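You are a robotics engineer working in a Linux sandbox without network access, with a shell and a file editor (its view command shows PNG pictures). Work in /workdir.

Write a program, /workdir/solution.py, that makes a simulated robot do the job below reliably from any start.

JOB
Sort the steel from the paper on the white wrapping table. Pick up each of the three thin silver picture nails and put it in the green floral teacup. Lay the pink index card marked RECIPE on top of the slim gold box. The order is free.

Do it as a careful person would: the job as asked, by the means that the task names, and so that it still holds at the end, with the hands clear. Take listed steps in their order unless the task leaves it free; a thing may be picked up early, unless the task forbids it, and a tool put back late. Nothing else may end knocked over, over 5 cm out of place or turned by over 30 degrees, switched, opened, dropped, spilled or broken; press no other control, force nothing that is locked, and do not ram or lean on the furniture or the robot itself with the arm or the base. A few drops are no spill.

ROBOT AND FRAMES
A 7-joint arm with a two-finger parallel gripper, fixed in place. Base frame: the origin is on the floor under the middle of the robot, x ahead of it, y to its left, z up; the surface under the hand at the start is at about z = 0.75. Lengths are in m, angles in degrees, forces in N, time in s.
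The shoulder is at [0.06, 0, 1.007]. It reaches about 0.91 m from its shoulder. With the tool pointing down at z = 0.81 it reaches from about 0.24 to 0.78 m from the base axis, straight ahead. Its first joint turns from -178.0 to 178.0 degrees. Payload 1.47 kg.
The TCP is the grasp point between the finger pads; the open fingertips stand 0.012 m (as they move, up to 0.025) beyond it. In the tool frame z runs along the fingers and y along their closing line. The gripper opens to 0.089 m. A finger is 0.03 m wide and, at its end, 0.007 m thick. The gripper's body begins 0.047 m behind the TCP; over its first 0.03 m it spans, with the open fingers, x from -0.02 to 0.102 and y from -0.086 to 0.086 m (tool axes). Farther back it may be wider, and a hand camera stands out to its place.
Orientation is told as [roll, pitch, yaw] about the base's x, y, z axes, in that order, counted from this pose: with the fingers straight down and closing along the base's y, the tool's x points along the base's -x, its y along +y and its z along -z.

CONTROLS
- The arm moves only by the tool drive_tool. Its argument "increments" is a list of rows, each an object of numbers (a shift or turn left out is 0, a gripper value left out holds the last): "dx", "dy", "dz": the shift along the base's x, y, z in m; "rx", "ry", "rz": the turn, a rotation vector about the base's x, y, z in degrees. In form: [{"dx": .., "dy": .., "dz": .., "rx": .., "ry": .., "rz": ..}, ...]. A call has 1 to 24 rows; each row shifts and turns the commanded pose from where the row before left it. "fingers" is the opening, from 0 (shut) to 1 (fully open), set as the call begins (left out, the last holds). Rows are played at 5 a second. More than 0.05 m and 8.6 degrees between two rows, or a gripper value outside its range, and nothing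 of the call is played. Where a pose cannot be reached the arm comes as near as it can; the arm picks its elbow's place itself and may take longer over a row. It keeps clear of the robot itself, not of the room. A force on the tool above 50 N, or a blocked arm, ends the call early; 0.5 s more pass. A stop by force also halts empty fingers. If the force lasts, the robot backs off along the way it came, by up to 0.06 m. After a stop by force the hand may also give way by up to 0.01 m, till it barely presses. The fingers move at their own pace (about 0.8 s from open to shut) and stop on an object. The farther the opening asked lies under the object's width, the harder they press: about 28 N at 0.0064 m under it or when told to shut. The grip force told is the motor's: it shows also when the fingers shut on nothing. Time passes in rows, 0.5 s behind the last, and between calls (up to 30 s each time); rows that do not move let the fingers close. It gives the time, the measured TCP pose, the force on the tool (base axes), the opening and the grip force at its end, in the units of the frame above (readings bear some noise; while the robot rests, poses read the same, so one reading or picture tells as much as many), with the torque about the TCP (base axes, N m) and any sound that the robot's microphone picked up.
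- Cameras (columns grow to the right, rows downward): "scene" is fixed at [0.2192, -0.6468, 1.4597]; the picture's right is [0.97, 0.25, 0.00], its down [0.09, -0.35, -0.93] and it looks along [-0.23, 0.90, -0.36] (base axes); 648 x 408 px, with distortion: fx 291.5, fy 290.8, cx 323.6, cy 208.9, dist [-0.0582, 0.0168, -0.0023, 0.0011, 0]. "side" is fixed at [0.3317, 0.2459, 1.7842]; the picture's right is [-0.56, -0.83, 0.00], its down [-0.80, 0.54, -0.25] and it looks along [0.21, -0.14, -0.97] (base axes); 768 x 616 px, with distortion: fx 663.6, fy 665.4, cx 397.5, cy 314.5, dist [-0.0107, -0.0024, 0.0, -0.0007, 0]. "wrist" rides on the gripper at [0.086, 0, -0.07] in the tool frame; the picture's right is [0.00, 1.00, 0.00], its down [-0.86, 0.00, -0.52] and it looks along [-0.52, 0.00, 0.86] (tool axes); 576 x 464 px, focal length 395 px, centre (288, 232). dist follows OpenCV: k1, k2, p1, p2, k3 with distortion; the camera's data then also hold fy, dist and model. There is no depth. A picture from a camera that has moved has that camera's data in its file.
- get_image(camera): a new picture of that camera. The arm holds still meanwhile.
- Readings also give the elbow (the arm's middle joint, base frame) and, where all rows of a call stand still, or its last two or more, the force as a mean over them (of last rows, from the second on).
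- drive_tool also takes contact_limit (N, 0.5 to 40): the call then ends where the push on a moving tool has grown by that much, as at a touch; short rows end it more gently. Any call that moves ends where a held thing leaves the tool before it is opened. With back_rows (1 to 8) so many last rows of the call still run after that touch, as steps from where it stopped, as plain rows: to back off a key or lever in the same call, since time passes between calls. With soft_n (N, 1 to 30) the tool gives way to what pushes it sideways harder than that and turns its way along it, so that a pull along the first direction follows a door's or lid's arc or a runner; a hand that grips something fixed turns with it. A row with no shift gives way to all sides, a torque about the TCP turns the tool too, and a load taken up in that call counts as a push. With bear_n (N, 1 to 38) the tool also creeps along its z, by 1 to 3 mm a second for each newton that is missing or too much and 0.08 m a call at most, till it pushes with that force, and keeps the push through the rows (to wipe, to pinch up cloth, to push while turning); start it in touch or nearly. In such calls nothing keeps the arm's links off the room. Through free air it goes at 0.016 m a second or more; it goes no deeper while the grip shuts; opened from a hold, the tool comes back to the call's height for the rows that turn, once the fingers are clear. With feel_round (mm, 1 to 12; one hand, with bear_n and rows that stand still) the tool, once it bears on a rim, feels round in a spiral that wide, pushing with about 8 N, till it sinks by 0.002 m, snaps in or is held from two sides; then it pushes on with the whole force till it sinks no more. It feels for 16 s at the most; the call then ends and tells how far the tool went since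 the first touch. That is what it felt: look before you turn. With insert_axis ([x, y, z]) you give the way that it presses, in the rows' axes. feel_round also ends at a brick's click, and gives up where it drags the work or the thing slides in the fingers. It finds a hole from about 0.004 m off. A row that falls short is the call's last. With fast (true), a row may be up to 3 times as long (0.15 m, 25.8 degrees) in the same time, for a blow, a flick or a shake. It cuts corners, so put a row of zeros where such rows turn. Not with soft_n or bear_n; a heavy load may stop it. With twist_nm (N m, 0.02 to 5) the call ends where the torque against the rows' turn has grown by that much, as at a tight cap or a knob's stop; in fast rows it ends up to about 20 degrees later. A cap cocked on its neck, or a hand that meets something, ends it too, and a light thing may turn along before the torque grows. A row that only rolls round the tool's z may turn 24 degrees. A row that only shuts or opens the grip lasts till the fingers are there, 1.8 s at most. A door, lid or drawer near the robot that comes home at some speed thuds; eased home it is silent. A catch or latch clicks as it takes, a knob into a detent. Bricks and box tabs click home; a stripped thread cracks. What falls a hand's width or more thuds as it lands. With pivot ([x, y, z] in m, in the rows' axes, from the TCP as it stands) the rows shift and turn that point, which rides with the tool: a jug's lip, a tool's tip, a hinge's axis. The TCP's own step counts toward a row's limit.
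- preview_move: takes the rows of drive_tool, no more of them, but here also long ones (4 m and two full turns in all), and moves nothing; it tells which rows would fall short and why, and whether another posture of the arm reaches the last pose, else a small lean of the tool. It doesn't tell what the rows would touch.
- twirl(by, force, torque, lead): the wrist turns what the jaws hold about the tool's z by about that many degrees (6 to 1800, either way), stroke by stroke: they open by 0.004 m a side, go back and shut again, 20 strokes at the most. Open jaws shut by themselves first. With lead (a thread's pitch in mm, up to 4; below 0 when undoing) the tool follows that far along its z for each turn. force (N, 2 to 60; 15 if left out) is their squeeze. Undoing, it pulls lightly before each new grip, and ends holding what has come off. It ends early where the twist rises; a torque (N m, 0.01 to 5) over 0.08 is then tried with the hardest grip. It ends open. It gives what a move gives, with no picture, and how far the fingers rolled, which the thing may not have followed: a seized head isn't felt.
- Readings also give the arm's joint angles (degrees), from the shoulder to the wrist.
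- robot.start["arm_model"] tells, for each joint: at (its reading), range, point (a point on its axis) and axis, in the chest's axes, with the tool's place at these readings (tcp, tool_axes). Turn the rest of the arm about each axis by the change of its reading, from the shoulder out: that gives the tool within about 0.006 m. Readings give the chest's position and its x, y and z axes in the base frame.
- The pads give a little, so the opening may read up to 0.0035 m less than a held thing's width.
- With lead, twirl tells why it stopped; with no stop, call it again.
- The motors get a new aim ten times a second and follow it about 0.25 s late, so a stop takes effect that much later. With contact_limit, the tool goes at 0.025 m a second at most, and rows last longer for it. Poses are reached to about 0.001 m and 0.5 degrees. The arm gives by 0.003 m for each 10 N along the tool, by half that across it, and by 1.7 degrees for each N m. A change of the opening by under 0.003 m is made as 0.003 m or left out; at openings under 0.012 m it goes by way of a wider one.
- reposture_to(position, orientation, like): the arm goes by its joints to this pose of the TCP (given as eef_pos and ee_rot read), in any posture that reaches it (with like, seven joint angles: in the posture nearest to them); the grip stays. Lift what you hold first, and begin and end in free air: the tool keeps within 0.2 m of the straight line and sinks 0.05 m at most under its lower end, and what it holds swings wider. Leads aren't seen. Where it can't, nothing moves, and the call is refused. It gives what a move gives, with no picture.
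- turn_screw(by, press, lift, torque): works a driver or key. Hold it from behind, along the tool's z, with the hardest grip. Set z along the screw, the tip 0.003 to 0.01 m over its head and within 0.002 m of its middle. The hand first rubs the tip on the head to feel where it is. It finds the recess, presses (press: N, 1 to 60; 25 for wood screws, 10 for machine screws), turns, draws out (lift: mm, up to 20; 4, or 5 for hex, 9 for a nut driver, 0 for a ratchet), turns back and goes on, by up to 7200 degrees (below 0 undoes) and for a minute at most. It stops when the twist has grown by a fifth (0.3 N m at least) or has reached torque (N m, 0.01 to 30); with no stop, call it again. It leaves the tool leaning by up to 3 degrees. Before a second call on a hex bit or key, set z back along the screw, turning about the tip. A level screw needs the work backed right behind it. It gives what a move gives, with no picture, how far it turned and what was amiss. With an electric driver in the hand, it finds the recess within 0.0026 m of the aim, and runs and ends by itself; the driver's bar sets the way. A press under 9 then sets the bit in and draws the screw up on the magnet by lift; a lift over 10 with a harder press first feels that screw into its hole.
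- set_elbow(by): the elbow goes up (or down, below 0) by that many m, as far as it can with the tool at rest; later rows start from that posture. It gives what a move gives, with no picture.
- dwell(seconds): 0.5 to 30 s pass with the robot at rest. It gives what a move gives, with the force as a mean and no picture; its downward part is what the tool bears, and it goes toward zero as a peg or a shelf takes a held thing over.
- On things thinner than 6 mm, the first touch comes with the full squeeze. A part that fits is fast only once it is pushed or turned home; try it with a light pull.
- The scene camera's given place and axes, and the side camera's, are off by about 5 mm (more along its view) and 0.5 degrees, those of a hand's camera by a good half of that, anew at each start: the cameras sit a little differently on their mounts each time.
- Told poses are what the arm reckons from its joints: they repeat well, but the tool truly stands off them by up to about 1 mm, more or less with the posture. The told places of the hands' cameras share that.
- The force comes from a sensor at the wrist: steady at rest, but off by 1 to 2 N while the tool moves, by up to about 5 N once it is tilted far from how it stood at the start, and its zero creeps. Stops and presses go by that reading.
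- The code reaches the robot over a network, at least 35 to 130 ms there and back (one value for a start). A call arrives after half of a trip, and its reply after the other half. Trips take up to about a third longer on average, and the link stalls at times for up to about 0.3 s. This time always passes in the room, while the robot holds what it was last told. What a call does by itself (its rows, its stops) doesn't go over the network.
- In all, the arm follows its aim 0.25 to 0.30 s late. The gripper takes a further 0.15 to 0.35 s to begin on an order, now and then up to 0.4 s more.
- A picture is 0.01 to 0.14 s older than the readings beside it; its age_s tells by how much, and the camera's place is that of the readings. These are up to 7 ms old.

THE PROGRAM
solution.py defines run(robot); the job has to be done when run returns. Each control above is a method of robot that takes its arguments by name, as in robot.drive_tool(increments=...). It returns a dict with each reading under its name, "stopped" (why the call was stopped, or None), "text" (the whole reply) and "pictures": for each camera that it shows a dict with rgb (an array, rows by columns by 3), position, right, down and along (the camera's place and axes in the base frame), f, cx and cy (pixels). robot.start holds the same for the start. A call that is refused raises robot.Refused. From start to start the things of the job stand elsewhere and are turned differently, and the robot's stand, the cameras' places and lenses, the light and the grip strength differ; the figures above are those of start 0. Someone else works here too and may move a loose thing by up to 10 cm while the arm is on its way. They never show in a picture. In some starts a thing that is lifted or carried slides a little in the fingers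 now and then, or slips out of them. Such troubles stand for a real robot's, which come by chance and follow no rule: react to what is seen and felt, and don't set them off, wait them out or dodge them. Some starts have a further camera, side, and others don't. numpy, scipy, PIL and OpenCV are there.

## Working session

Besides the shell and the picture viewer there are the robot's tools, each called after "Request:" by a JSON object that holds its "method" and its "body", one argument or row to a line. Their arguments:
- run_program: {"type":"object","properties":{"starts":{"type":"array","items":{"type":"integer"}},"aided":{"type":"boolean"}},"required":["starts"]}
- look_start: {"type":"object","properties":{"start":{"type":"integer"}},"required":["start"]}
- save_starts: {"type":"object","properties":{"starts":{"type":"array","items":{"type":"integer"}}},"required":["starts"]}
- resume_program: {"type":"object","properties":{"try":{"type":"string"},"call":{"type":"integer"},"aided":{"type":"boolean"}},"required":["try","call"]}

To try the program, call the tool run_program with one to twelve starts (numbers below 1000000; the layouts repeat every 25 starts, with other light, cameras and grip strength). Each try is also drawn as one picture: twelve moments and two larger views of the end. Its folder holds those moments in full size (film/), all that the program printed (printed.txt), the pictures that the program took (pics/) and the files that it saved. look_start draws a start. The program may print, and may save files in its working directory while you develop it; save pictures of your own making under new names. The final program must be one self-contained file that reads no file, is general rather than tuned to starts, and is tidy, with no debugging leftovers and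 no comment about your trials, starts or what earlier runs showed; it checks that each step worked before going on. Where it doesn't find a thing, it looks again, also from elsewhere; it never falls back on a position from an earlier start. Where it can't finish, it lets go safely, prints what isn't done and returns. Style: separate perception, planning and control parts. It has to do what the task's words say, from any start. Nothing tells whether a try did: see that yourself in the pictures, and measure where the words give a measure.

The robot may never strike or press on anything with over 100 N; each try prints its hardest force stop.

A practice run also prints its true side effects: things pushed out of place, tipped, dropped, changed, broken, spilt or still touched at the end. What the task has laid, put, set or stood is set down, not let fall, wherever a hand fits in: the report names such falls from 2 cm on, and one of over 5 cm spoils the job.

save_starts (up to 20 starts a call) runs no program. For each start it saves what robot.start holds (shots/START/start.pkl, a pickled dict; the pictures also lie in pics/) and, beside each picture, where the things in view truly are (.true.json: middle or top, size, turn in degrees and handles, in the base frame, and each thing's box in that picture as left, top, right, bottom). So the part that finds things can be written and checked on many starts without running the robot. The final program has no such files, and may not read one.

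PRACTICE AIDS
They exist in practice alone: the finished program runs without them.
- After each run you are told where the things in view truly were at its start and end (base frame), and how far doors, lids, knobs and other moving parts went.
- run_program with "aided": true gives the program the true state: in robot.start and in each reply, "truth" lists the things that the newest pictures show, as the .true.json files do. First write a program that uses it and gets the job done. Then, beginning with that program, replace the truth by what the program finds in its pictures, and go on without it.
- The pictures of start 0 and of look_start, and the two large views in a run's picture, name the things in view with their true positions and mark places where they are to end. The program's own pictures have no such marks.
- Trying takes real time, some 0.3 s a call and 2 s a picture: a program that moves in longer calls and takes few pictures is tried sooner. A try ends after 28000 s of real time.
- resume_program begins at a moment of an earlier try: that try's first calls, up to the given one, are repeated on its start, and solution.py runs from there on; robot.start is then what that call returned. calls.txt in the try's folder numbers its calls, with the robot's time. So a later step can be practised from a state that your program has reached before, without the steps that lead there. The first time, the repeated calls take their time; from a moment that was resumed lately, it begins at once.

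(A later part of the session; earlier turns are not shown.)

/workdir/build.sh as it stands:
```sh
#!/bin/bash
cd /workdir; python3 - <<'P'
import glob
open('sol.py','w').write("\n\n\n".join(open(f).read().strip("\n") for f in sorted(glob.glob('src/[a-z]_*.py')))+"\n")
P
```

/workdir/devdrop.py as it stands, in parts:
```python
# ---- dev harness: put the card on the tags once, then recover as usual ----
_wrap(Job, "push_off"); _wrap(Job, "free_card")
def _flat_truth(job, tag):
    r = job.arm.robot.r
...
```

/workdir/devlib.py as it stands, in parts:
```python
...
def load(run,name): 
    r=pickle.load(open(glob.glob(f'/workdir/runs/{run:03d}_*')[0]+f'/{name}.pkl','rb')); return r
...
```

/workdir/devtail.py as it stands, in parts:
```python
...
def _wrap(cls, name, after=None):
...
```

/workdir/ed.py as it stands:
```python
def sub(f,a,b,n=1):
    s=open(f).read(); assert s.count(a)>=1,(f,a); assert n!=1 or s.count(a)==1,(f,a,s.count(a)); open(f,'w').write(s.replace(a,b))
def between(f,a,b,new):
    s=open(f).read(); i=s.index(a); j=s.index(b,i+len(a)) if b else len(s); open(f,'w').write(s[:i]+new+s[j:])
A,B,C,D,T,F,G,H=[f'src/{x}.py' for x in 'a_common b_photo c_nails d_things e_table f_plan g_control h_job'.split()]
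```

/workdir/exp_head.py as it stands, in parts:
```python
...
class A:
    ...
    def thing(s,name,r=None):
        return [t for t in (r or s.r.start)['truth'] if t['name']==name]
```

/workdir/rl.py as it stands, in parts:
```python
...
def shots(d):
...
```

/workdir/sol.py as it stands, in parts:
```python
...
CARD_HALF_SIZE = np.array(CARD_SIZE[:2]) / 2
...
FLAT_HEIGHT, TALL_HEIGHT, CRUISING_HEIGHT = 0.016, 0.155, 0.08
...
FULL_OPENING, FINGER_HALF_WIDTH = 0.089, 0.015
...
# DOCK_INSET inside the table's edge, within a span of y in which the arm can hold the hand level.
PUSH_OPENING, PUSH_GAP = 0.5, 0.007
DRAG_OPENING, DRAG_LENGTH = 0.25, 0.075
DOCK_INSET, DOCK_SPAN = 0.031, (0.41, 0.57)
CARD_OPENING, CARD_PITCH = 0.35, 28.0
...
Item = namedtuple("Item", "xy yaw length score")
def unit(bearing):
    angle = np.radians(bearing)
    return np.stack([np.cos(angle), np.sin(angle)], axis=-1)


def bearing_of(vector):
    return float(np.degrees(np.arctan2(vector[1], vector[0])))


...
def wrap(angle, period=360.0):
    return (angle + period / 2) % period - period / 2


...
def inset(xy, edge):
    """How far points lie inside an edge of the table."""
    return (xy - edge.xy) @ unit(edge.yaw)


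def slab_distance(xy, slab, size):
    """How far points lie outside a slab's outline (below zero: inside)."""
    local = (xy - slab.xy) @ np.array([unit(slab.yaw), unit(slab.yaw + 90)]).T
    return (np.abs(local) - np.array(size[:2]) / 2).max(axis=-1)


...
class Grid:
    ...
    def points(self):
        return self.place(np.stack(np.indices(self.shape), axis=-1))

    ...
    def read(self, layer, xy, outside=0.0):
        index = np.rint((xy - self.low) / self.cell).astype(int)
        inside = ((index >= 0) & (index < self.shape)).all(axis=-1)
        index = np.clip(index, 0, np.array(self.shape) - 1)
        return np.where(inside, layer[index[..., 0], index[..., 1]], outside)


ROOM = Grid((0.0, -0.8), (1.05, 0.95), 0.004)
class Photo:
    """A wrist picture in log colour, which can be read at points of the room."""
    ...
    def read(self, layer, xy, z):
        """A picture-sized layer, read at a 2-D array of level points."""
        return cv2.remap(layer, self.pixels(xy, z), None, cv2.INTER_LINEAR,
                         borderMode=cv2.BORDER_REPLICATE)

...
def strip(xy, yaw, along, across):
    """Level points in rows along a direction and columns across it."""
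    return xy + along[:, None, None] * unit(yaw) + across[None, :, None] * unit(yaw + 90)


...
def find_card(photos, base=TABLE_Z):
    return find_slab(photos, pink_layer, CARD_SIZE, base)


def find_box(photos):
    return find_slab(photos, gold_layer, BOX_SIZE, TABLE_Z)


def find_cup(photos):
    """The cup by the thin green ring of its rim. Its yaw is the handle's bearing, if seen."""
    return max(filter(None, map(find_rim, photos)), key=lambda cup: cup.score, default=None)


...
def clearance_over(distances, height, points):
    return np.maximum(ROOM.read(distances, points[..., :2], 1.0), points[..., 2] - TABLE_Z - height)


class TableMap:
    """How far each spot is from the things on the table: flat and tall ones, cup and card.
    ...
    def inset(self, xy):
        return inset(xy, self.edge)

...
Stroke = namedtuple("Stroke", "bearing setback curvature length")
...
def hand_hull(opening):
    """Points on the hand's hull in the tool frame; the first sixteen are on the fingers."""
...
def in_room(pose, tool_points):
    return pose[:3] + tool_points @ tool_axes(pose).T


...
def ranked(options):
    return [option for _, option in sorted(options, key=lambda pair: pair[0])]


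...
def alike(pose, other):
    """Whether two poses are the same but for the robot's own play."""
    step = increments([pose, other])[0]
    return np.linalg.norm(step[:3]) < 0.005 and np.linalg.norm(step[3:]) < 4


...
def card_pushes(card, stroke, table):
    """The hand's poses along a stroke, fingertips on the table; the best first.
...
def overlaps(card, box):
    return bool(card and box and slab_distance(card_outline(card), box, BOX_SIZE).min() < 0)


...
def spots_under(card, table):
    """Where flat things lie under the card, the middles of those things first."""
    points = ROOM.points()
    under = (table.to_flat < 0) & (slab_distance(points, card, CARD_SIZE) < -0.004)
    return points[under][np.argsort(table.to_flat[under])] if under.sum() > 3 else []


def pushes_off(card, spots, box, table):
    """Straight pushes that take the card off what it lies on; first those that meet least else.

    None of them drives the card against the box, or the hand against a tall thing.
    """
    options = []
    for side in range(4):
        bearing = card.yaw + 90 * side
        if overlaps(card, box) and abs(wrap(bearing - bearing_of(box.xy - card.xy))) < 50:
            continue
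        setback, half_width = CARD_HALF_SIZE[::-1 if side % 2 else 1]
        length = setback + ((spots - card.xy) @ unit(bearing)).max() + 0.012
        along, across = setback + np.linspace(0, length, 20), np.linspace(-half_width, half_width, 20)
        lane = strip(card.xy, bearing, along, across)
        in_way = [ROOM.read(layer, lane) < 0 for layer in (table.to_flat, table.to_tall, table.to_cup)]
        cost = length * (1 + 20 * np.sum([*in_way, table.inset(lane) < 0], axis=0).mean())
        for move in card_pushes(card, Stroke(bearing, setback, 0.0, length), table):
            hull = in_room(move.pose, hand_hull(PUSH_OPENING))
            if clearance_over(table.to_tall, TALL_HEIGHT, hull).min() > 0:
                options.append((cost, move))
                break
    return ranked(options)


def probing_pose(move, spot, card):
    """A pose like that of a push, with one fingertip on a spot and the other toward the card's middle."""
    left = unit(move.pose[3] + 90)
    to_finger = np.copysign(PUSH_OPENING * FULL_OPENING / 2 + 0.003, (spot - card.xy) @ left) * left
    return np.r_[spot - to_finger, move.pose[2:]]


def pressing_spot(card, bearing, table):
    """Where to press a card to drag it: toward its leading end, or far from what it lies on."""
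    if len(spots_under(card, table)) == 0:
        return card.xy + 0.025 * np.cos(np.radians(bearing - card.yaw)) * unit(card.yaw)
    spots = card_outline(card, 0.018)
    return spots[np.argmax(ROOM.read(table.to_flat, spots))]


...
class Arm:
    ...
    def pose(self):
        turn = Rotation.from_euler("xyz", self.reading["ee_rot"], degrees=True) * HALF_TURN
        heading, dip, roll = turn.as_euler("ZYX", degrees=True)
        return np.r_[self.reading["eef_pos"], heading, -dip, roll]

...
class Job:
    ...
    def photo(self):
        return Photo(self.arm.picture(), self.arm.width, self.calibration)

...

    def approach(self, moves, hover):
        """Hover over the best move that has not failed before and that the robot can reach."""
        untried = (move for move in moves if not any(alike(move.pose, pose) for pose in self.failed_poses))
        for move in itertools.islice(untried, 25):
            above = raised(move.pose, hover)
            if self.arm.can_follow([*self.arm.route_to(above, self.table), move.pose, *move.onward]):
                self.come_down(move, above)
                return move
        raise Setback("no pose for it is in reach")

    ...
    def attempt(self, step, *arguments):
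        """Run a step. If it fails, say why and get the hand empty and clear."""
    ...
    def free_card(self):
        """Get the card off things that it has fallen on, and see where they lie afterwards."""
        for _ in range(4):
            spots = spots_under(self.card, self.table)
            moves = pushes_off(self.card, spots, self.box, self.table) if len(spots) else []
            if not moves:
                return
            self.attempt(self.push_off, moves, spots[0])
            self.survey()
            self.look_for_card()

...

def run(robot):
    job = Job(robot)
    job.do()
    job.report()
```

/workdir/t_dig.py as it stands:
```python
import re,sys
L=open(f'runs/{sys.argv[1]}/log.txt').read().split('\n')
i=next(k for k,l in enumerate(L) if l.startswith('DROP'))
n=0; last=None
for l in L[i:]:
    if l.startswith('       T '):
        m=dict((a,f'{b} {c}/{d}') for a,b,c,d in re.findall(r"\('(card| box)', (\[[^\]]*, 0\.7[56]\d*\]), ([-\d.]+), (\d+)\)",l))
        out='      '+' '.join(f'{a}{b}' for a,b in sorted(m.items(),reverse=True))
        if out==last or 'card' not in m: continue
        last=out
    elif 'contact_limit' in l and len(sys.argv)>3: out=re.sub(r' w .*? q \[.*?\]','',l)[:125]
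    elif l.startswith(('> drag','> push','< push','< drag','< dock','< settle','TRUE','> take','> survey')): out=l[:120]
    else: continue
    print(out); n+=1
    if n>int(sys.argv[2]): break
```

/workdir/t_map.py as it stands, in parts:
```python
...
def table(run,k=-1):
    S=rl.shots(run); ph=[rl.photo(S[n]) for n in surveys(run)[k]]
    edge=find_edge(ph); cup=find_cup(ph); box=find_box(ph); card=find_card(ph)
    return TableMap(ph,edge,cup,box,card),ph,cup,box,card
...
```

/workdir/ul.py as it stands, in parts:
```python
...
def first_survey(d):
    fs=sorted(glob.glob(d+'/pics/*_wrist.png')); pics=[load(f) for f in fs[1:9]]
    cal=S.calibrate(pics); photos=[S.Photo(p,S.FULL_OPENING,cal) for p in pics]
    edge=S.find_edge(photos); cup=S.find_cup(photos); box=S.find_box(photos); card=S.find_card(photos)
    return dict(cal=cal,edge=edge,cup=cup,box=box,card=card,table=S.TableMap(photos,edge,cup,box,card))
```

```bash
cd /workdir && python3 t_dig.py 033_start416 24 v | cut -c1-120; echo; python3 t_dig.py 033_start415 26 v | cut -c1-120
```

```text
TRUE dropped 0.027 [(' card', [0.797, 0.202, 0.761], 100.0, 10), ('d box', [0.795, 0.093, 0.758], -54.0, 0)]
      card[0.797, 0.202, 0.761] 100.0/10  box[0.795, 0.093, 0.758] -54.0/0
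> survey []
> push_off []
154    t236 9 {'contact_limit': 1.5} [0.7758, 0.1606, 0.7963] [-0.0, 30.0, -170.0] F [0.3, 0.3, 0.7] stopped in row 7: t
157    t240 4 {'contact_limit': 1.5} [0.8446, 0.2073, 0.7935] [0.0, 30.0, -170.0] F [0.5, 0.0, 0.5]  
158    t244 8 {'contact_limit': 4} [0.7548, 0.1914, 0.7951] [-0.0, 30.0, -170.0] F [0.4, -0.1, 0.3]  
> survey []
      card[0.8, 0.201, 0.761] 96.0/10  box[0.795, 0.093, 0.758] -54.0/0
> push_off []
182    t281 8 {'contact_limit': 1.5} [0.7776, 0.1647, 0.7962] [0.0, 30.0, -174.0] F [0.1, 0.3, 0.8] stopped in row 6: th
185    t285 3 {'contact_limit': 1.5} [0.8477, 0.2029, 0.7954] [-0.0, 30.0, -174.0] F [-0.4, -0.2, 0.3]  
186    t289 8 {'contact_limit': 4} [0.7595, 0.1947, 0.7955] [0.0, 30.0, -174.0] F [0.1, -0.3, 0.2]  
> survey []
      card[0.802, 0.201, 0.76] 94.0/10  box[0.795, 0.093, 0.758] -54.0/0
> push_off []
< push_off RAISED Setback('no pose for it is in reach')
> survey []
> push_off []
< push_off RAISED Setback('no pose for it is in reach')
> survey []
> drag []
248    t385 10 {'contact_limit': 3.0} [0.7876, 0.2429, 0.7852] [-0.0, 15.0, -165.0] F [-0.2, 0.1, 0.8] stopped in row 9:
249    t390 22 {'contact_limit': 12} [0.7228, 0.2815, 0.7827] [0.0, 15.0, -165.0] F [0.0, 0.1, 0.2]  
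      card[0.802, 0.201, 0.76] 94.0/10  box[0.795, 0.092, 0.758] -54.0/0

TRUE dropped 0.027 [(' card', [0.783, 0.201, 0.767], 135.0, 0), ('d box', [0.795, 0.143, 0.758], -54.0, 0)]
      card[0.783, 0.201, 0.767] 135.0/0  box[0.795, 0.143, 0.758] -54.0/0
> survey []
> push_off []
157    t253 9 {'contact_limit': 1.5} [0.8217, 0.1538, 0.7929] [-0.0, 45.0, 135.0] F [0.8, 0.1, 0.5] stopped in row 7: th
160    t257 4 {'contact_limit': 1.5} [0.8295, 0.1548, 0.7931] [0.0, 45.0, 136.0] F [0.8, -0.1, 0.3] stopped in row 4: th
< push_off RAISED Setback('something lies behind the card')
> survey []
      card[0.783, 0.201, 0.767] 136.0/0  box[0.796, 0.143, 0.758] -54.0/0
> push_off []
185    t298 6 {'contact_limit': 3.0} [0.7666, 0.178, 0.8168] [-0.0, 30.0, -134.0] F [0.7, -0.3, -2.0]  
186    t300 9 {'contact_limit': 1.5} [0.7668, 0.1779, 0.7958] [0.0, 30.0, -134.0] F [0.7, -0.5, -1.1] stopped in row 7: 
189    t304 4 {'contact_limit': 1.5} [0.8154, 0.2338, 0.794] [0.0, 30.0, -134.0] F [1.0, -0.4, -1.9]  
190    t308 8 {'contact_limit': 4} [0.7764, 0.194, 0.7958] [-0.0, 30.0, -134.0] F [0.8, -0.4, 0.0] stopped in row 6: the
> survey []
      card[0.775, 0.188, 0.767] 162.0/0  box[0.791, 0.139, 0.758] -52.0/0
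> push_off []
215    t348 9 {'contact_limit': 1.5} [0.792, 0.1883, 0.796] [-0.0, 30.0, 162.0] F [0.3, -0.4, 0.0] stopped in row 7: the
218    t352 4 {'contact_limit': 1.5} [0.8433, 0.1644, 0.7948] [-0.0, 30.0, 162.0] F [0.4, -0.7, -1.2]  
219    t358 11 {'contact_limit': 4} [0.7316, 0.2022, 0.7947] [-0.0, 30.0, 161.0] F [0.6, -0.7, -1.4]  
> survey []
      card[0.69, 0.229, 0.758] 154.0/7  box[0.791, 0.139, 0.758] -51.0/0
> drag []
244    t400 10 {'contact_limit': 3.0} [0.6791, 0.2312, 0.7848] [0.0, 0.0, -160.0] F [0.1, -0.1, 0.6] stopped in row 9: t
245    t406 22 {'contact_limit': 12} [0.6148, 0.193, 0.7823] [-0.0, 0.0, -160.0] F [0.4, -0.2, -0.5]  
      card[0.687, 0.226, 0.751] 149.0/0  box[0.788, 0.138, 0.758] -49.0/0
> drag []
```

```bash
cd /workdir && python3 - <<'EOF'
from ed import *
between(F,'def pushes_off(card, spots, box, table):','def pressing_spot(','''def pushes_off(card, spots, box, table):
    """Straight pushes that take the card off what it lies on; first those that meet least else.

    One fingertip runs where the card is propped up. No push drives the card against the box,
    or the hand against a tall thing.
    """
    options = []
    for side in range(4):
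        bearing = card.yaw + 90 * side
        if overlaps(card, box) and abs(wrap(bearing - bearing_of(box.xy - card.xy))) < 50:
            continue
        setback, half_width = CARD_HALF_SIZE[::-1 if side % 2 else 1]
        length = setback + ((spots - card.xy) @ unit(bearing)).max() + 0.012
        along, across = setback + np.linspace(0, length, 20), np.linspace(-half_width, half_width, 20)
        lane = strip(card.xy, bearing, along, across)
        in_way = [ROOM.read(layer, lane) < 0 for layer in (table.to_flat, table.to_tall, table.to_cup)]
        cost = length * (1 + 20 * np.sum([*in_way, table.inset(lane) < 0], axis=0).mean())
        aside = (spots[0] - card.xy) @ unit(bearing + 90)
        aim = card.xy + (aside - np.clip(aside, -PUSH_SPREAD, PUSH_SPREAD)) * unit(bearing + 90)
        for move in card_pushes(card._replace(xy=aim), Stroke(bearing, setback, 0.0, length), table):
            swept = np.array([in_room(pose, hand_hull(PUSH_OPENING)) for pose in (move.pose, *move.onward)])
            if clearance_over(table.to_tall, TALL_HEIGHT, swept).min() > 0:
                options.append((cost, move))
                break
    return ranked(options)


def probing_pose(move, spot, card):
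    """A pose like that of a push, with one fingertip on a spot and the other toward the card's middle."""
    left = unit(move.pose[3] + 90)
    return np.r_[spot - np.copysign(PUSH_SPREAD, (spot - card.xy) @ left) * left, move.pose[2:]]


''')
sub(A,'PUSH_OPENING, PUSH_GAP = 0.5, 0.007\n','PUSH_OPENING, PUSH_GAP = 0.5, 0.007\nPUSH_SPREAD = PUSH_OPENING * FULL_OPENING / 2 + 0.003\n')
sub(H,'''    def approach(self, moves, hover):
        """Hover over the best move that has not failed before and that the robot can reach."""
        untried = (move for move in moves if not any(alike(move.pose, pose) for pose in self.failed_poses))
        for move in itertools.islice(untried, 25):
''','''    def untried(self, moves):
        return (move for move in moves if not any(alike(move.pose, pose) for pose in self.failed_poses))

    def approach(self, moves, hover):
        """Hover over the best move that has not failed before and that the robot can reach."""
        for move in itertools.islice(self.untried(moves), 25):
''')
sub(H,'''            if not moves:
                return
            self.attempt(self.push_off''','''            if not any(self.untried(moves)):
                return
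            self.attempt(self.push_off''')
EOF
./build.sh; python3 lint.py; python3 t_off.py | sed 's/np.float64//g' | cut -c1-130
python3 - <<'EOF'
a=open('/workdir/devdrop.py').read().replace('def run(robot)','def run_tags(robot)')
b=open('/workdir/devdrop2.py').read().replace('def run(robot)','def run_box(robot)').replace('_wrap(Job, "push_off"); _wrap(Job, "free_card")\n','')
import re
b=re.sub(r'        short = .*\n','        short = rng.uniform(0.02, 0.075)\n',b)
open('/workdir/devtags.py','w').write(a.replace('run_tags','run'))
open('/workdir/devbox.py','w').write('_wrap(Job, "push_off"); _wrap(Job, "free_card")\n'+b.replace('run_box','run'))
EOF
cat sol.py devtail.py devbox.py > solution.py
```

```text
lines 1660 over110 0
[]
300 [0.796 0.04 ] 38 40 [([0.012, 0.063], -58), ([0.035, 0.077], -68)] 
302 [0.746 0.142] 39 40 [([0.035, 0.077], -68)] 
305 [0.747 0.042] 40 40 [] 
306 [ 0.798 -0.007] 31 40 [([-0.079, 0.042], -51), ([-0.075, 0.058], -64), ([-0.056, 0.076], -76)] 
313 [0.798 0.04 ] 38 40 [([0.012, 0.063], -58), ([0.035, 0.077], -68)] 
315 [0.797 0.14 ] 30 40 [([-0.034, 0.066], -58), ([0.006, 0.075], -39), ([-0.079, 0.042], -51)] ([(-40, (0.06)), (50, (0.0)), (140
316 [0.795 0.091] 39 40 [([0.012, 0.063], -58)] 
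319 [0.796 0.091] 38 40 [([0.012, 0.063], -58), ([0.035, 0.077], -68)] ([(84, (0.03)), (174, (0.0)), (-96, (0.0)), (-6, (0.49))], 
```

Request:
{"method": "run_program", "body": {
  "starts": [441,444,440,438,433,425],
  "aided": true
}}

```text
start 441: the program ran to its end; ended at 378 s after 231 calls; force stops 0; side effects: gift card blank was dropped, not set down; picture: runs/034_start441/film.png
truly, at the start (base frame, m): picture nail middle [0.471, 0.224, 0.752], turned 117.0 degrees; floral teacup middle [0.361, 0.271, 0.778], turned 45.0 degrees; picture nail middle [0.744, 0.231, 0.752], turned -13.0 degrees; picture nail middle [0.628, 0.229, 0.752], turned -132.0 degrees; index card middle [0.342, 0.387, 0.751], turned -169.0 degrees; slim gold box middle [0.795, 0.093, 0.758], turned -54.0 degrees; wooden gift tag middle [0.6, 0.4, 0.752], turned -90.0 degrees; wooden gift tag middle [0.6, 0.46, 0.752], turned -84.0 degrees; leather key fob middle [0.59, 0.53, 0.752], turned -95.0 degrees
truly, at the end (base frame, m): picture nail middle [0.354, 0.265, 0.764], turned 48.0 degrees; floral teacup middle [0.361, 0.271, 0.778], turned 45.0 degrees; picture nail middle [0.354, 0.262, 0.759], turned -28.0 degrees; picture nail middle [0.358, 0.256, 0.782], turned 131.0 degrees; index card middle [0.793, 0.11, 0.767], turned 127.0 degrees; slim gold box middle [0.795, 0.093, 0.758], turned -54.0 degrees; ballpoint pen middle [0.751, -0.034, 0.833], turned -52.0 degrees; invoice middle [0.76, -0.075, 0.75], its own corners [[0.815, 0.033, 0.75], [0.677, 0.014, 0.75], [0.705, -0.184, 0.75], [0.843, -0.165, 0.75]], 100% lying open; pack of paper napkins middle [0.762, -0.201, 0.889], turned -115.0 degrees; sleeve of brass eyelets middle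 [0.79, 0.345, 0.756], turned 180.0 degrees; ballpoint pen middle [1.01, 0.03, 0.756], turned -20.0 degrees; sleeve of brass eyelets middle [0.79, 0.375, 0.756], turned 180.0 degrees; large gift box lid middle [0.795, -0.265, 0.812], turned -126.0 degrees; small gift box lid middle [0.77, -0.288, 0.872], turned -112.0 degrees; medium gift box lid middle [0.762, -0.285, 0.849], turned -114.0 degrees; small gift box middle [0.77, -0.288, 0.866], turned -112.0 degrees
truly, parts that move: eyelet press ram slides from 0 (shut) to 42 (open) mm: -0 at the start, -0 to -0 on the way, -0 at the end; eyelet press lever turns from 0 (shut) to 62 (open) degrees: -0 at the start, -0 to -0 on the way, -0 at the end
TRUE dropped 0.065 [(' card', [0.736, 0.175, 0.761], 132.0, 10), ('d box', [0.795, 0.093, 0.758], -54.0, 0)]
Setback: harness drop
Done: the nails are in the cup and the card lies on the gold box.
TRUE end [(' card', [0.793, 0.11, 0.767], 127.0, 0), ('d box', [0.795, 0.093, 0.758], -54.0, 0)]

start 444: the program ran to its end; ended at 547 s after 333 calls; force stops 0; side effects: gold box was pushed out of place; picture: runs/034_start444/film.png
truly, at the start (base frame, m): picture nail middle [0.545, 0.356, 0.752], turned -69.0 degrees; floral teacup middle [0.393, 0.151, 0.778], turned 154.0 degrees; picture nail middle [0.69, 0.222, 0.752], turned -43.0 degrees; picture nail middle [0.663, 0.31, 0.752], turned -23.0 degrees; index card middle [0.361, 0.264, 0.751], turned -2.0 degrees; slim gold box middle [0.795, 0.093, 0.758], turned -54.0 degrees; pack of paper napkins middle [0.762, -0.201, 0.889], turned -115.0 degrees; ballpoint pen middle [0.751, -0.035, 0.833], turned -52.0 degrees; glue blister card middle [0.695, -0.352, 0.886], turned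 -116.0 degrees; small gift box lid middle [0.77, -0.288, 0.872], turned -112.0 degrees; medium gift box lid middle [0.762, -0.285, 0.849], turned -114.0 degrees; small gift box middle [0.77, -0.288, 0.866], turned -112.0 degrees; medium gift box middle [0.762, -0.285, 0.841], turned -114.0 degrees; invoice middle [0.76, -0.075, 0.75], its own corners [[0.815, 0.033, 0.75], [0.677, 0.014, 0.75], [0.705, -0.184, 0.75], [0.843, -0.165, 0.75]], 100% lying open; large gift box lid middle [0.795, -0.265, 0.812], turned -126.0 degrees
truly, at the end (base frame, m): picture nail middle [0.406, 0.145, 0.766], turned -157.0 degrees; floral teacup middle [0.393, 0.151, 0.778], turned 154.0 degrees; picture nail middle [0.403, 0.146, 0.759], turned 6.0 degrees; picture nail middle [0.408, 0.138, 0.781], turned -63.0 degrees; index card middle [0.626, 0.137, 0.76], turned -88.0 degrees; slim gold box middle [0.636, 0.061, 0.758], turned -5.0 degrees; ballpoint pen middle [0.75, -0.035, 0.833], turned -52.0 degrees; invoice middle [0.76, -0.075, 0.75], its own corners [[0.815, 0.033, 0.75], [0.677, 0.014, 0.75], [0.705, -0.184, 0.75], [0.843, -0.165, 0.75]], 100% lying open; wooden gift tag middle [0.6, 0.4, 0.752], turned -90.0 degrees; sleeve of brass eyelets middle [0.79, 0.345, 0.756], turned 180.0 degrees; sleeve of brass eyelets middle [0.79, 0.375, 0.756], turned 180.0 degrees; wooden gift tag middle [0.71, 0.43, 0.752], turned -78.0 degrees; pack of paper napkins middle [0.762, -0.201, 0.889], turned -115.0 degrees; wooden gift tag middle [0.6, 0.46, 0.752], turned -84.0 degrees; leather key fob middle [0.59, 0.53, 0.752], turned -95.0 degrees
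truly, parts that move: eyelet press ram slides from 0 (shut) to 42 (open) mm: -0 at the start, -0 to -0 on the way, -0 at the end; eyelet press lever turns from 0 (shut) to 62 (open) degrees: -0 at the start, -0 to -0 on the way, -0 at the end
TRUE dropped 0.053 [(' card', [0.803, 0.144, 0.765], -52.0, 22), ('d box', [0.795, 0.093, 0.758], -54.0, 0)]
Setback: harness drop
Setback: the fingers did not land on the bare table
Setback: the fingers did not land on the bare table
Setback: the fingers did not land on the bare table
Setback: the fingers did not land on the bare table
Setback: the card does not follow the fingers
Setback: the fingers did not land on the bare table
Setback: the card does not follow the fingers
Setback: the fingers did not land on the bare table
Setback: the card does not follow the fingers
Setback: the fingers did not land on the bare table
Setback: the card does not follow the fingers
Setback: the fingers did not land on the bare table
Setback: the card does not follow the fingers
Not done: the card does not lie on the gold box.
TRUE end [(' card', [0.626, 0.137, 0.76], -88.0, 9), ('d box', [0.636, 0.061, 0.758], -5.0, 0)]

start 440: the program ran to its end; ended at 408 s after 259 calls; force stops 0; side effects: none; picture: runs/034_start440/film.png
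truly, at the start (base frame, m): picture nail middle [0.483, 0.376, 0.752], turned 48.0 degrees; floral teacup middle [0.525, 0.259, 0.778], turned -119.0 degrees; picture nail middle [0.29, 0.407, 0.752], turned 12.0 degrees; picture nail middle [0.63, 0.131, 0.752], turned -45.0 degrees; index card middle [0.361, 0.269, 0.751], turned -68.0 degrees; slim gold box middle [0.795, 0.143, 0.758], turned -54.0 degrees; wooden gift tag middle [0.6, 0.45, 0.752], turned -90.0 degrees; wooden gift tag middle [0.6, 0.51, 0.752], turned -84.0 degrees
truly, at the end (base frame, m): floral teacup middle [0.525, 0.259, 0.778], turned -119.0 degrees; picture nail middle [0.537, 0.271, 0.784], turned -151.0 degrees; index card middle [0.693, 0.196, 0.759], turned 99.0 degrees; slim gold box middle [0.793, 0.141, 0.758], turned -51.0 degrees; ballpoint pen middle [0.751, 0.016, 0.833], turned -52.0 degrees; invoice middle [0.76, -0.025, 0.75], its own corners [[0.815, 0.083, 0.75], [0.677, 0.064, 0.75], [0.705, -0.134, 0.75], [0.843, -0.115, 0.75]], 100% lying open; sleeve of brass eyelets middle [0.79, 0.395, 0.756], turned 180.0 degrees; wooden gift tag middle [0.6, 0.45, 0.752], turned -90.0 degrees; sleeve of brass eyelets middle [0.79, 0.425, 0.756], turned 180.0 degrees; wooden gift tag middle [0.71, 0.48, 0.752], turned -78.0 degrees; pack of paper napkins middle [0.762, -0.151, 0.889], turned -115.0 degrees; wooden gift tag middle [0.6, 0.51, 0.752], turned -84.0 degrees; ballpoint pen middle [1.01, 0.08, 0.756], turned -20.0 degrees; eyelet press ram middle [0.88, 0.52, 0.922], slid to -0.0 (shut 0.0, open 0.042); large gift box lid middle [0.795, -0.215, 0.812], turned -126.0 degrees; medium gift box lid middle [0.762, -0.235, 0.849], turned -114.0 degrees
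truly, parts that move: eyelet press ram slides from 0 (shut) to 42 (open) mm: -0 at the start, -0 to -0 on the way, -0 at the end; eyelet press lever turns from 0 (shut) to 62 (open) degrees: -0 at the start, -0 to -0 on the way, -0 at the end
TRUE dropped 0.039 [(' card', [0.768, 0.214, 0.765], 130.0, 13), ('d box', [0.795, 0.143, 0.758], -54.0, 0)]
Setback: harness drop
Setback: something lies behind the card
Setback: the card does not follow the fingers
Setback: the card does not follow the fingers
Setback: the card does not follow the fingers
Setback: the card does not follow the fingers
Setback: the card does not follow the fingers
Not done: the card does not lie on the gold box.
TRUE end [(' card', [0.693, 0.196, 0.759], 99.0, 14), ('d box', [0.793, 0.141, 0.758], -51.0, 0)]

start 438: the program ran to its end; ended at 411 s after 233 calls; force stops 0; side effects: none; picture: runs/034_start438/film.png
truly, at the start (base frame, m): picture nail middle [0.479, 0.166, 0.752], turned 148.0 degrees; floral teacup middle [0.357, 0.092, 0.778], turned 45.0 degrees; picture nail middle [0.72, 0.274, 0.752], turned 78.0 degrees; picture nail middle [0.614, 0.195, 0.752], turned -133.0 degrees; index card middle [0.296, 0.335, 0.751], turned -99.0 degrees; slim gold box middle [0.795, 0.043, 0.758], turned -54.0 degrees
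truly, at the end (base frame, m): picture nail middle [0.347, 0.08, 0.765], turned -165.0 degrees; floral teacup middle [0.357, 0.092, 0.778], turned 45.0 degrees; picture nail middle [0.348, 0.084, 0.76], turned -99.0 degrees; picture nail middle [0.35, 0.074, 0.781], turned 76.0 degrees; index card middle [0.794, 0.06, 0.767], turned 128.0 degrees; slim gold box middle [0.795, 0.043, 0.758], turned -54.0 degrees; ballpoint pen middle [0.75, -0.085, 0.833], turned -52.0 degrees; invoice middle [0.76, -0.125, 0.75], its own corners [[0.815, -0.017, 0.75], [0.677, -0.036, 0.75], [0.705, -0.234, 0.75], [0.843, -0.215, 0.75]], 100% lying open; pack of paper napkins middle [0.762, -0.251, 0.889], turned -115.0 degrees; sleeve of brass eyelets middle [0.79, 0.295, 0.756], turned 180.0 degrees; ballpoint pen middle [1.01, -0.02, 0.756], turned -20.0 degrees; sleeve of brass eyelets middle [0.79, 0.325, 0.756], turned 180.0 degrees; large gift box lid middle [0.795, -0.315, 0.812], turned -126.0 degrees; small gift box lid middle [0.77, -0.338, 0.872], turned -112.0 degrees; medium gift box lid middle [0.762, -0.335, 0.849], turned -114.0 degrees; small gift box middle [0.77, -0.338, 0.866], turned -112.0 degrees
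truly, parts that move: eyelet press ram slides from 0 (shut) to 42 (open) mm: -0 at the start, -0 to -0 on the way, -0 at the end
Setback: it slipped out of the fingers
Setback: it slipped out of the fingers
Done: the nails are in the cup and the card lies on the gold box.
TRUE end [(' card', [0.794, 0.06, 0.767], 128.0, 0), ('d box', [0.795, 0.043, 0.758], -54.0, 0)]

start 433: the program ran to its end; ended at 286 s after 198 calls; force stops 0; side effects: gift card blank was dropped, not set down; picture: runs/034_start433/film.png
truly, at the start (base frame, m): picture nail middle [0.417, 0.272, 0.752], turned 63.0 degrees; floral teacup middle [0.449, 0.023, 0.778], turned -84.0 degrees; picture nail middle [0.372, 0.109, 0.752], turned -55.0 degrees; picture nail middle [0.354, -0.016, 0.752], turned 158.0 degrees; index card middle [0.265, 0.313, 0.751], turned -146.0 degrees; slim gold box middle [0.745, -0.007, 0.758], turned -54.0 degrees; ballpoint pen middle [0.7, -0.134, 0.833], turned -52.0 degrees; pack of paper napkins middle [0.712, -0.301, 0.889], turned -115.0 degrees; invoice middle [0.71, -0.175, 0.75], its own corners [[0.765, -0.067, 0.75], [0.627, -0.086, 0.75], [0.655, -0.284, 0.75], [0.793, -0.265, 0.75]], 100% lying open
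truly, at the end (base frame, m): picture nail middle [0.449, 0.033, 0.766], turned 6.0 degrees; floral teacup middle [0.449, 0.023, 0.778], turned -84.0 degrees; picture nail middle [0.448, 0.036, 0.76], turned 4.0 degrees; picture nail middle [0.449, 0.025, 0.782], turned 96.0 degrees; index card middle [0.729, 0.075, 0.764], turned 131.0 degrees; slim gold box middle [0.745, -0.008, 0.758], turned -54.0 degrees; ballpoint pen middle [0.7, -0.134, 0.833], turned -52.0 degrees; sleeve of brass eyelets middle [0.74, 0.245, 0.756], turned 180.0 degrees; sleeve of brass eyelets middle [0.74, 0.275, 0.756], turned 180.0 degrees; invoice middle [0.71, -0.175, 0.75], its own corners [[0.765, -0.067, 0.75], [0.627, -0.086, 0.75], [0.655, -0.284, 0.75], [0.793, -0.265, 0.75]], 100% lying open; wooden gift tag middle [0.66, 0.33, 0.752], turned -78.0 degrees; wooden gift tag middle [0.55, 0.3, 0.752], turned -90.0 degrees; ballpoint pen middle [0.96, -0.07, 0.756], turned -20.0 degrees; wooden gift tag middle [0.55, 0.36, 0.752], turned -84.0 degrees; pack of paper napkins middle [0.712, -0.301, 0.889], turned -115.0 degrees; eyelet press lever middle [0.853, 0.37, 1.086], turned to -0.0 degrees (shut 0.0, open 62.0)
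truly, parts that move: eyelet press ram slides from 0 (shut) to 42 (open) mm: -0 at the start, -0 to -0 on the way, -0 at the end; eyelet press lever turns from 0 (shut) to 62 (open) degrees: -0 at the start, -0 to -0 on the way, -0 at the end
TRUE dropped 0.054 [(' card', [0.738, 0.074, 0.763], 128.0, 21), ('d box', [0.745, -0.007, 0.758], -54.0, 0)]
Setback: harness drop
Setback: the card does not follow the fingers
Setback: the card does not follow the fingers
Setback: the card does not follow the fingers
Setback: the card does not follow the fingers
Setback: the card does not follow the fingers
Not done: the card does not lie on the gold box.
TRUE end [(' card', [0.729, 0.075, 0.764], 131.0, 13), ('d box', [0.745, -0.008, 0.758], -54.0, 0)]

start 425: the program ran to its end; ended at 263 s after 168 calls; force stops 0; side effects: none; picture: runs/034_start425/film.png
truly, at the start (base frame, m): picture nail middle [0.532, 0.297, 0.752], turned -114.0 degrees; floral teacup middle [0.345, 0.11, 0.778], turned -52.0 degrees; picture nail middle [0.687, 0.055, 0.752], turned 42.0 degrees; picture nail middle [0.446, 0.286, 0.752], turned -47.0 degrees; index card middle [0.319, 0.294, 0.751], turned -75.0 degrees; slim gold box middle [0.795, 0.043, 0.758], turned -54.0 degrees
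truly, at the end (base frame, m): picture nail middle [0.333, 0.12, 0.764], turned -155.0 degrees; floral teacup middle [0.345, 0.11, 0.778], turned -52.0 degrees; picture nail middle [0.337, 0.118, 0.759], turned 21.0 degrees; picture nail middle [0.336, 0.111, 0.781], turned -93.0 degrees; index card middle [0.806, 0.057, 0.767], turned -52.0 degrees; slim gold box middle [0.795, 0.043, 0.758], turned -54.0 degrees; ballpoint pen middle [0.75, -0.085, 0.833], turned -52.0 degrees; invoice middle [0.76, -0.125, 0.75], its own corners [[0.815, -0.017, 0.75], [0.677, -0.036, 0.75], [0.705, -0.234, 0.75], [0.843, -0.215, 0.75]], 100% lying open; pack of paper napkins middle [0.762, -0.251, 0.889], turned -115.0 degrees; sleeve of brass eyelets middle [0.79, 0.295, 0.756], turned 180.0 degrees; ballpoint pen middle [1.01, -0.02, 0.756], turned -20.0 degrees; sleeve of brass eyelets middle [0.79, 0.325, 0.756], turned 180.0 degrees; wooden gift tag middle [0.71, 0.38, 0.752], turned -78.0 degrees; wooden gift tag middle [0.6, 0.35, 0.752], turned -90.0 degrees; eyelet press ram middle [0.88, 0.42, 0.922], slid to -0.0 (shut 0.0, open 0.042); large gift box lid middle [0.795, -0.315, 0.812], turned -126.0 degrees
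truly, parts that move: eyelet press ram slides from 0 (shut) to 42 (open) mm: -0 at the start, -0 to -0 on the way, -0 at the end
TRUE dropped 0.029 [(' card', [0.777, 0.094, 0.767], -53.0, 0), ('d box', [0.795, 0.043, 0.758], -54.0, 0)]
Setback: harness drop
Done: the nails are in the cup and the card lies on the gold box.
TRUE end [(' card', [0.806, 0.057, 0.767], -52.0, 0), ('d box', [0.795, 0.043, 0.758], -54.0, 0)]
```

```bash
cd /workdir && cp final_v3.py solution.py; python3 t_dig.py 034_start444 14 | cut -c1-100; echo; python3 t_dig.py 034_start440 16 v | cut -c1-100; echo;  python3 t_dig.py 034_start433 6 | cut -c1-100; cat > t_why.py <<'EOF'
import sol as S, ul, numpy as np, sys, cv2
from multiprocessing import Pool
def one(a):
    d,x,y,yaw=a
    R=ul.first_survey('runs/'+d); t=R['table']; box=R['box']; card=S.Item(np.array([x,y]),yaw,.127,.9)
    sp=S.spots_under(card,t); out=[d,len(sp)]
    for side in range(4 if len(sp) else 0):
        b=card.yaw+90*side; sb=S.CARD_HALF_SIZE[side%2]
        L=sb+((sp-card.xy)@S.unit(b)).max()+.012
        aside=(sp[0]-card.xy)@S.unit(b+90); aim=card.xy+(aside-np.clip(aside,-.025,.025))*S.unit(b+90)
        ms=S.card_pushes(card._replace(xy=aim),S.Stroke(b,sb,0.,L),t)
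        out.append((round(S.wrap(b)),'toward' if abs(S.wrap(b-S.bearing_of(box.xy-card.xy)))<50 else [(int(m.pose[4]),round(float(S.clearance_over(t.to_tall,S.TALL_HEIGHT,np.array([S.in_room(p,S.hand_hull(.5)) for p in (m.pose,*m.onward)])).min()),3)) for m in ms]))
    im=np.full((*S.ROOM.shape,3),255,np.uint8); im[t.to_flat<0]=(0,200,255); im[t.to_tall<0]=(80,80,80); im[np.abs(S.slab_distance(S.ROOM.points(),card,S.CARD_SIZE))<.003]=(255,0,255)
    i,j=np.rint((box.xy-S.ROOM.low)/S.ROOM.cell).astype(int)
    return out,cv2.resize(im[i-55:i+55,j-55:j+55][::-1,::-1],None,fx=3,fy=3,interpolation=0)
if __name__=='__main__':
    with Pool(4) as P: R=P.map(one,eval(sys.argv[1]))
    for o,_ in R: print(*o)
    cv2.imwrite('view/a.png',np.hstack([i for _,i in R]))
EOF
python3 t_why.py "[('034_start444',.803,.144,-52.),('034_start440',.693,.196,99.),('034_start433',.738,.074,128.)]"
```

```text
TRUE dropped 0.053 [(' card', [0.803, 0.144, 0.765], -52.0, 22), ('d box', [0.795, 0.093, 0.758], -5
      card[0.803, 0.144, 0.765] -52.0/22  box[0.795, 0.093, 0.758] -54.0/0
> survey []
> push_off []
> survey []
      card[0.807, 0.15, 0.763] -50.0/19  box[0.795, 0.093, 0.758] -54.0/0
> push_off []
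> survey []
      card[0.843, 0.165, 0.76] -86.0/9  box[0.795, 0.093, 0.758] -54.0/0
> drag []
      card[0.782, 0.148, 0.76] -89.0/8  box[0.75, 0.072, 0.758] -21.0/0
> drag []
      card[0.717, 0.13, 0.761] -92.0/10  box[0.703, 0.061, 0.758] -7.0/0
> drag []
      card[0.7, 0.137, 0.76] -88.0/9  box[0.702, 0.061, 0.758] -7.0/0

TRUE dropped 0.039 [(' card', [0.768, 0.214, 0.765], 130.0, 13), ('d box', [0.795, 0.143, 0.758], -5
      card[0.768, 0.214, 0.765] 130.0/13  box[0.795, 0.143, 0.758] -54.0/0
> survey []
> push_off []
157    t252 9 {'contact_limit': 1.5} [0.8118, 0.1684, 0.7934] [0.0, 45.0, 130.0] F [0.3, 0.3, 1.4] s
160    t256 4 {'contact_limit': 1.5} [0.8126, 0.1593, 0.7935] [0.0, 45.0, 130.0] F [0.3, -0.3, 0.9] 
< push_off RAISED Setback('something lies behind the card')
> survey []
      card[0.767, 0.217, 0.764] 129.0/13  box[0.795, 0.143, 0.758] -54.0/0
> drag []
184    t297 10 {'contact_limit': 3.0} [0.7639, 0.2626, 0.7874] [-0.0, 15.0, -163.0] F [0.6, 0.1, 1.2
185    t303 22 {'contact_limit': 12} [0.6982, 0.2243, 0.7859] [0.0, 15.0, -164.0] F [0.2, -0.2, 2.7]
      card[0.729, 0.2, 0.762] 126.0/12  box[0.795, 0.142, 0.758] -53.0/0
> drag []
191    t312 10 {'contact_limit': 3.0} [0.6883, 0.2202, 0.7842] [0.0, 0.0, -164.0] F [0.2, -0.6, 1.2]
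192    t317 22 {'contact_limit': 12} [0.6224, 0.1821, 0.7831] [0.0, -0.0, -164.0] F [0.6, 0.1, 0.5] 
      card[0.721, 0.195, 0.762] 126.0/11  box[0.795, 0.142, 0.758] -53.0/0

TRUE dropped 0.054 [(' card', [0.738, 0.074, 0.763], 128.0, 21), ('d box', [0.745, -0.007, 0.758], -
      card[0.738, 0.074, 0.763] 128.0/21  box[0.745, -0.007, 0.758] -54.0/0
> survey []
> drag []
      card[0.735, 0.074, 0.763] 129.0/21  box[0.745, -0.008, 0.758] -54.0/0
> drag []
      card[0.731, 0.075, 0.764] 128.0/22  box[0.745, -0.008, 0.758] -54.0/0
034_start444 167 (-52, 'toward') (38, []) (128, [(45, 0.018)]) (-142, 'toward')
034_start440 0
034_start433 68 (128, [(15, 0.015), (30, 0.018), (45, 0.027)]) (-142, [(15, -0.027), (30, -0.027), (45, -0.029)]) (-52, 'toward') (38, [(0, -0.027), (0, -0.007)])
```

View /workdir/view/a.png

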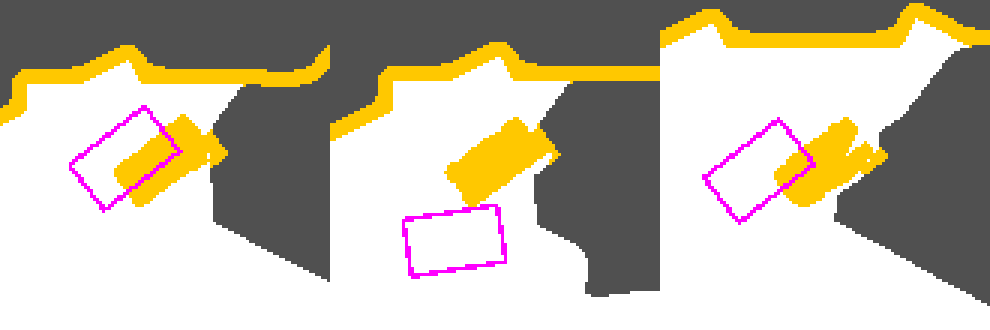

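```bash
cd /workdir && python3 - <<'EOF'
import sol as S, ul, rl, numpy as np, cv2, re
d='034_start433'
R=ul.first_survey('runs/'+d); sh=rl.shots(d)
L=open(f'runs/{d}/log.txt').read().split('\n')
groups=[];cur=None
for l in L:
    if l.startswith('> survey'): cur=[]
    elif l.startswith('< survey'): groups.append(cur); cur=None
    elif cur is not None and re.match(r'\d+ +pic',l): cur.append(int(l.split()[0]))
t=None; ims=[]; box=None
for g in groups:
    ph=[rl.photo(sh[n]) for n in g]; card=S.find_card(ph); cup=S.find_cup(ph)
    if not S.overlaps(card,box): box=S.find_box(ph) or box
    t=S.TableMap(ph,R['edge'],cup,box,card,t); print(np.round(box.xy,3),round(box.yaw),round(box.score,2),np.round(card.xy,3))
    im=np.full((*S.ROOM.shape,3),255,np.uint8); im[t.to_flat<0]=(0,200,255); im[t.to_tall<0]=(80,80,80); im[np.abs(S.slab_distance(S.ROOM.points(),card,S.CARD_SIZE))<.003]=(255,0,255)
    i,j=np.rint((box.xy-S.ROOM.low)/S.ROOM.cell).astype(int)
    ims.append(cv2.resize(im[i-55:i+55,j-55:j+55][::-1,::-1],None,fx=2.5,fy=2.5,interpolation=0))
sp=S.spots_under(card,t); print(len(sp), [(round(S.bearing_of(m.onward[-1]-m.pose)),m.pose[4]) for m in S.pushes_off(card,sp,box,t)] if len(sp) else None)
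cv2.imwrite('view/a.png',np.hstack(ims))
EOF
```

```text
Traceback (most recent call last):
  File "<stdin>", line 14, in <module>
AttributeError: 'NoneType' object has no attribute 'xy'
```

View /workdir/view/a.png

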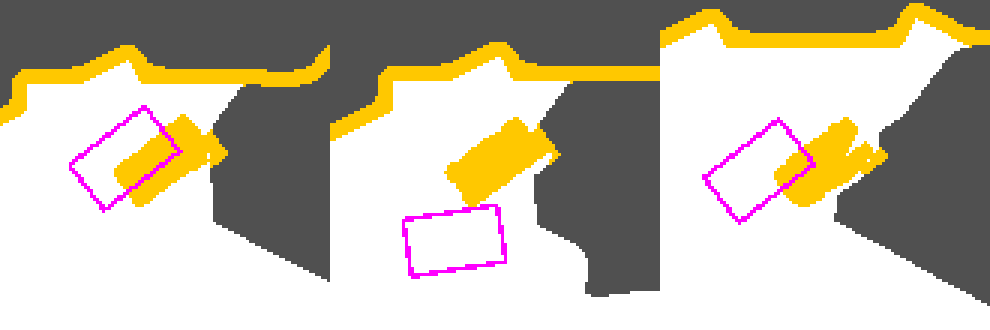

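```bash
cd /workdir && cat > t_why2.py <<'EOF'
import sol as S, ul, numpy as np, cv2, re, glob, json, pickle, sys
d=sys.argv[1]
R=ul.first_survey('runs/'+d); sh={s['n']:s for s in pickle.load(open(f'runs/{d}/shots.pkl','rb'))}
fs=sorted(glob.glob(f'runs/{d}/pics/*_wrist.png')); pos=np.array([json.load(open(f[:-3]+'json'))['position'] for f in fs])
k=0
for n in sorted(sh):
    k+=1
    while np.abs(pos[k]-sh[n]['pic']['position']).max()>3e-4: k+=1
    sh[n]['f']=fs[k]
groups=[];cur=None
for l in open(f'runs/{d}/log.txt'):
    if l.startswith('> survey'): cur=[]
    elif l.startswith('< survey'): groups.append(cur); cur=None
    elif cur is not None and re.match(r'\d+ +pic',l): cur.append(int(l.split()[0]))
t=None; ims=[]; box=None
for g in groups[:3]:
    ph=[S.Photo(ul.load(sh[n]['f']),sh[n]['width'],R['cal']) for n in g]; card=S.find_card(ph); cup=S.find_cup(ph)
    if not S.overlaps(card,box): box=S.find_box(ph) or box
    t=S.TableMap(ph,R['edge'],cup,box,card,t); print(np.round(box.xy,3),round(box.yaw),round(box.score,2),np.round(card.xy,3))
    im=np.full((*S.ROOM.shape,3),255,np.uint8); im[t.to_flat<0]=(0,200,255); im[t.to_tall<0]=(80,80,80); im[np.abs(S.slab_distance(S.ROOM.points(),card,S.CARD_SIZE))<.003]=(255,0,255)
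    i,j=np.rint((box.xy-S.ROOM.low)/S.ROOM.cell).astype(int)
    ims.append(cv2.resize(im[i-55:i+55,j-55:j+55][::-1,::-1],None,fx=2.5,fy=2.5,interpolation=0))
sp=S.spots_under(card,t); print(len(sp), [(round(S.bearing_of(m.onward[-1]-m.pose)),m.pose[4]) for m in S.pushes_off(card,sp,box,t)] if len(sp) else None)
cv2.imwrite('view/b.png',np.hstack(ims))
EOF
python3 t_why2.py 034_start433
```

```text
[ 0.746 -0.011] -54 0.87 [0.266 0.311]
[ 0.745 -0.01 ] -55 0.86 [0.266 0.312]
[ 0.745 -0.01 ] -55 0.86 [0.739 0.073]
63 []
```

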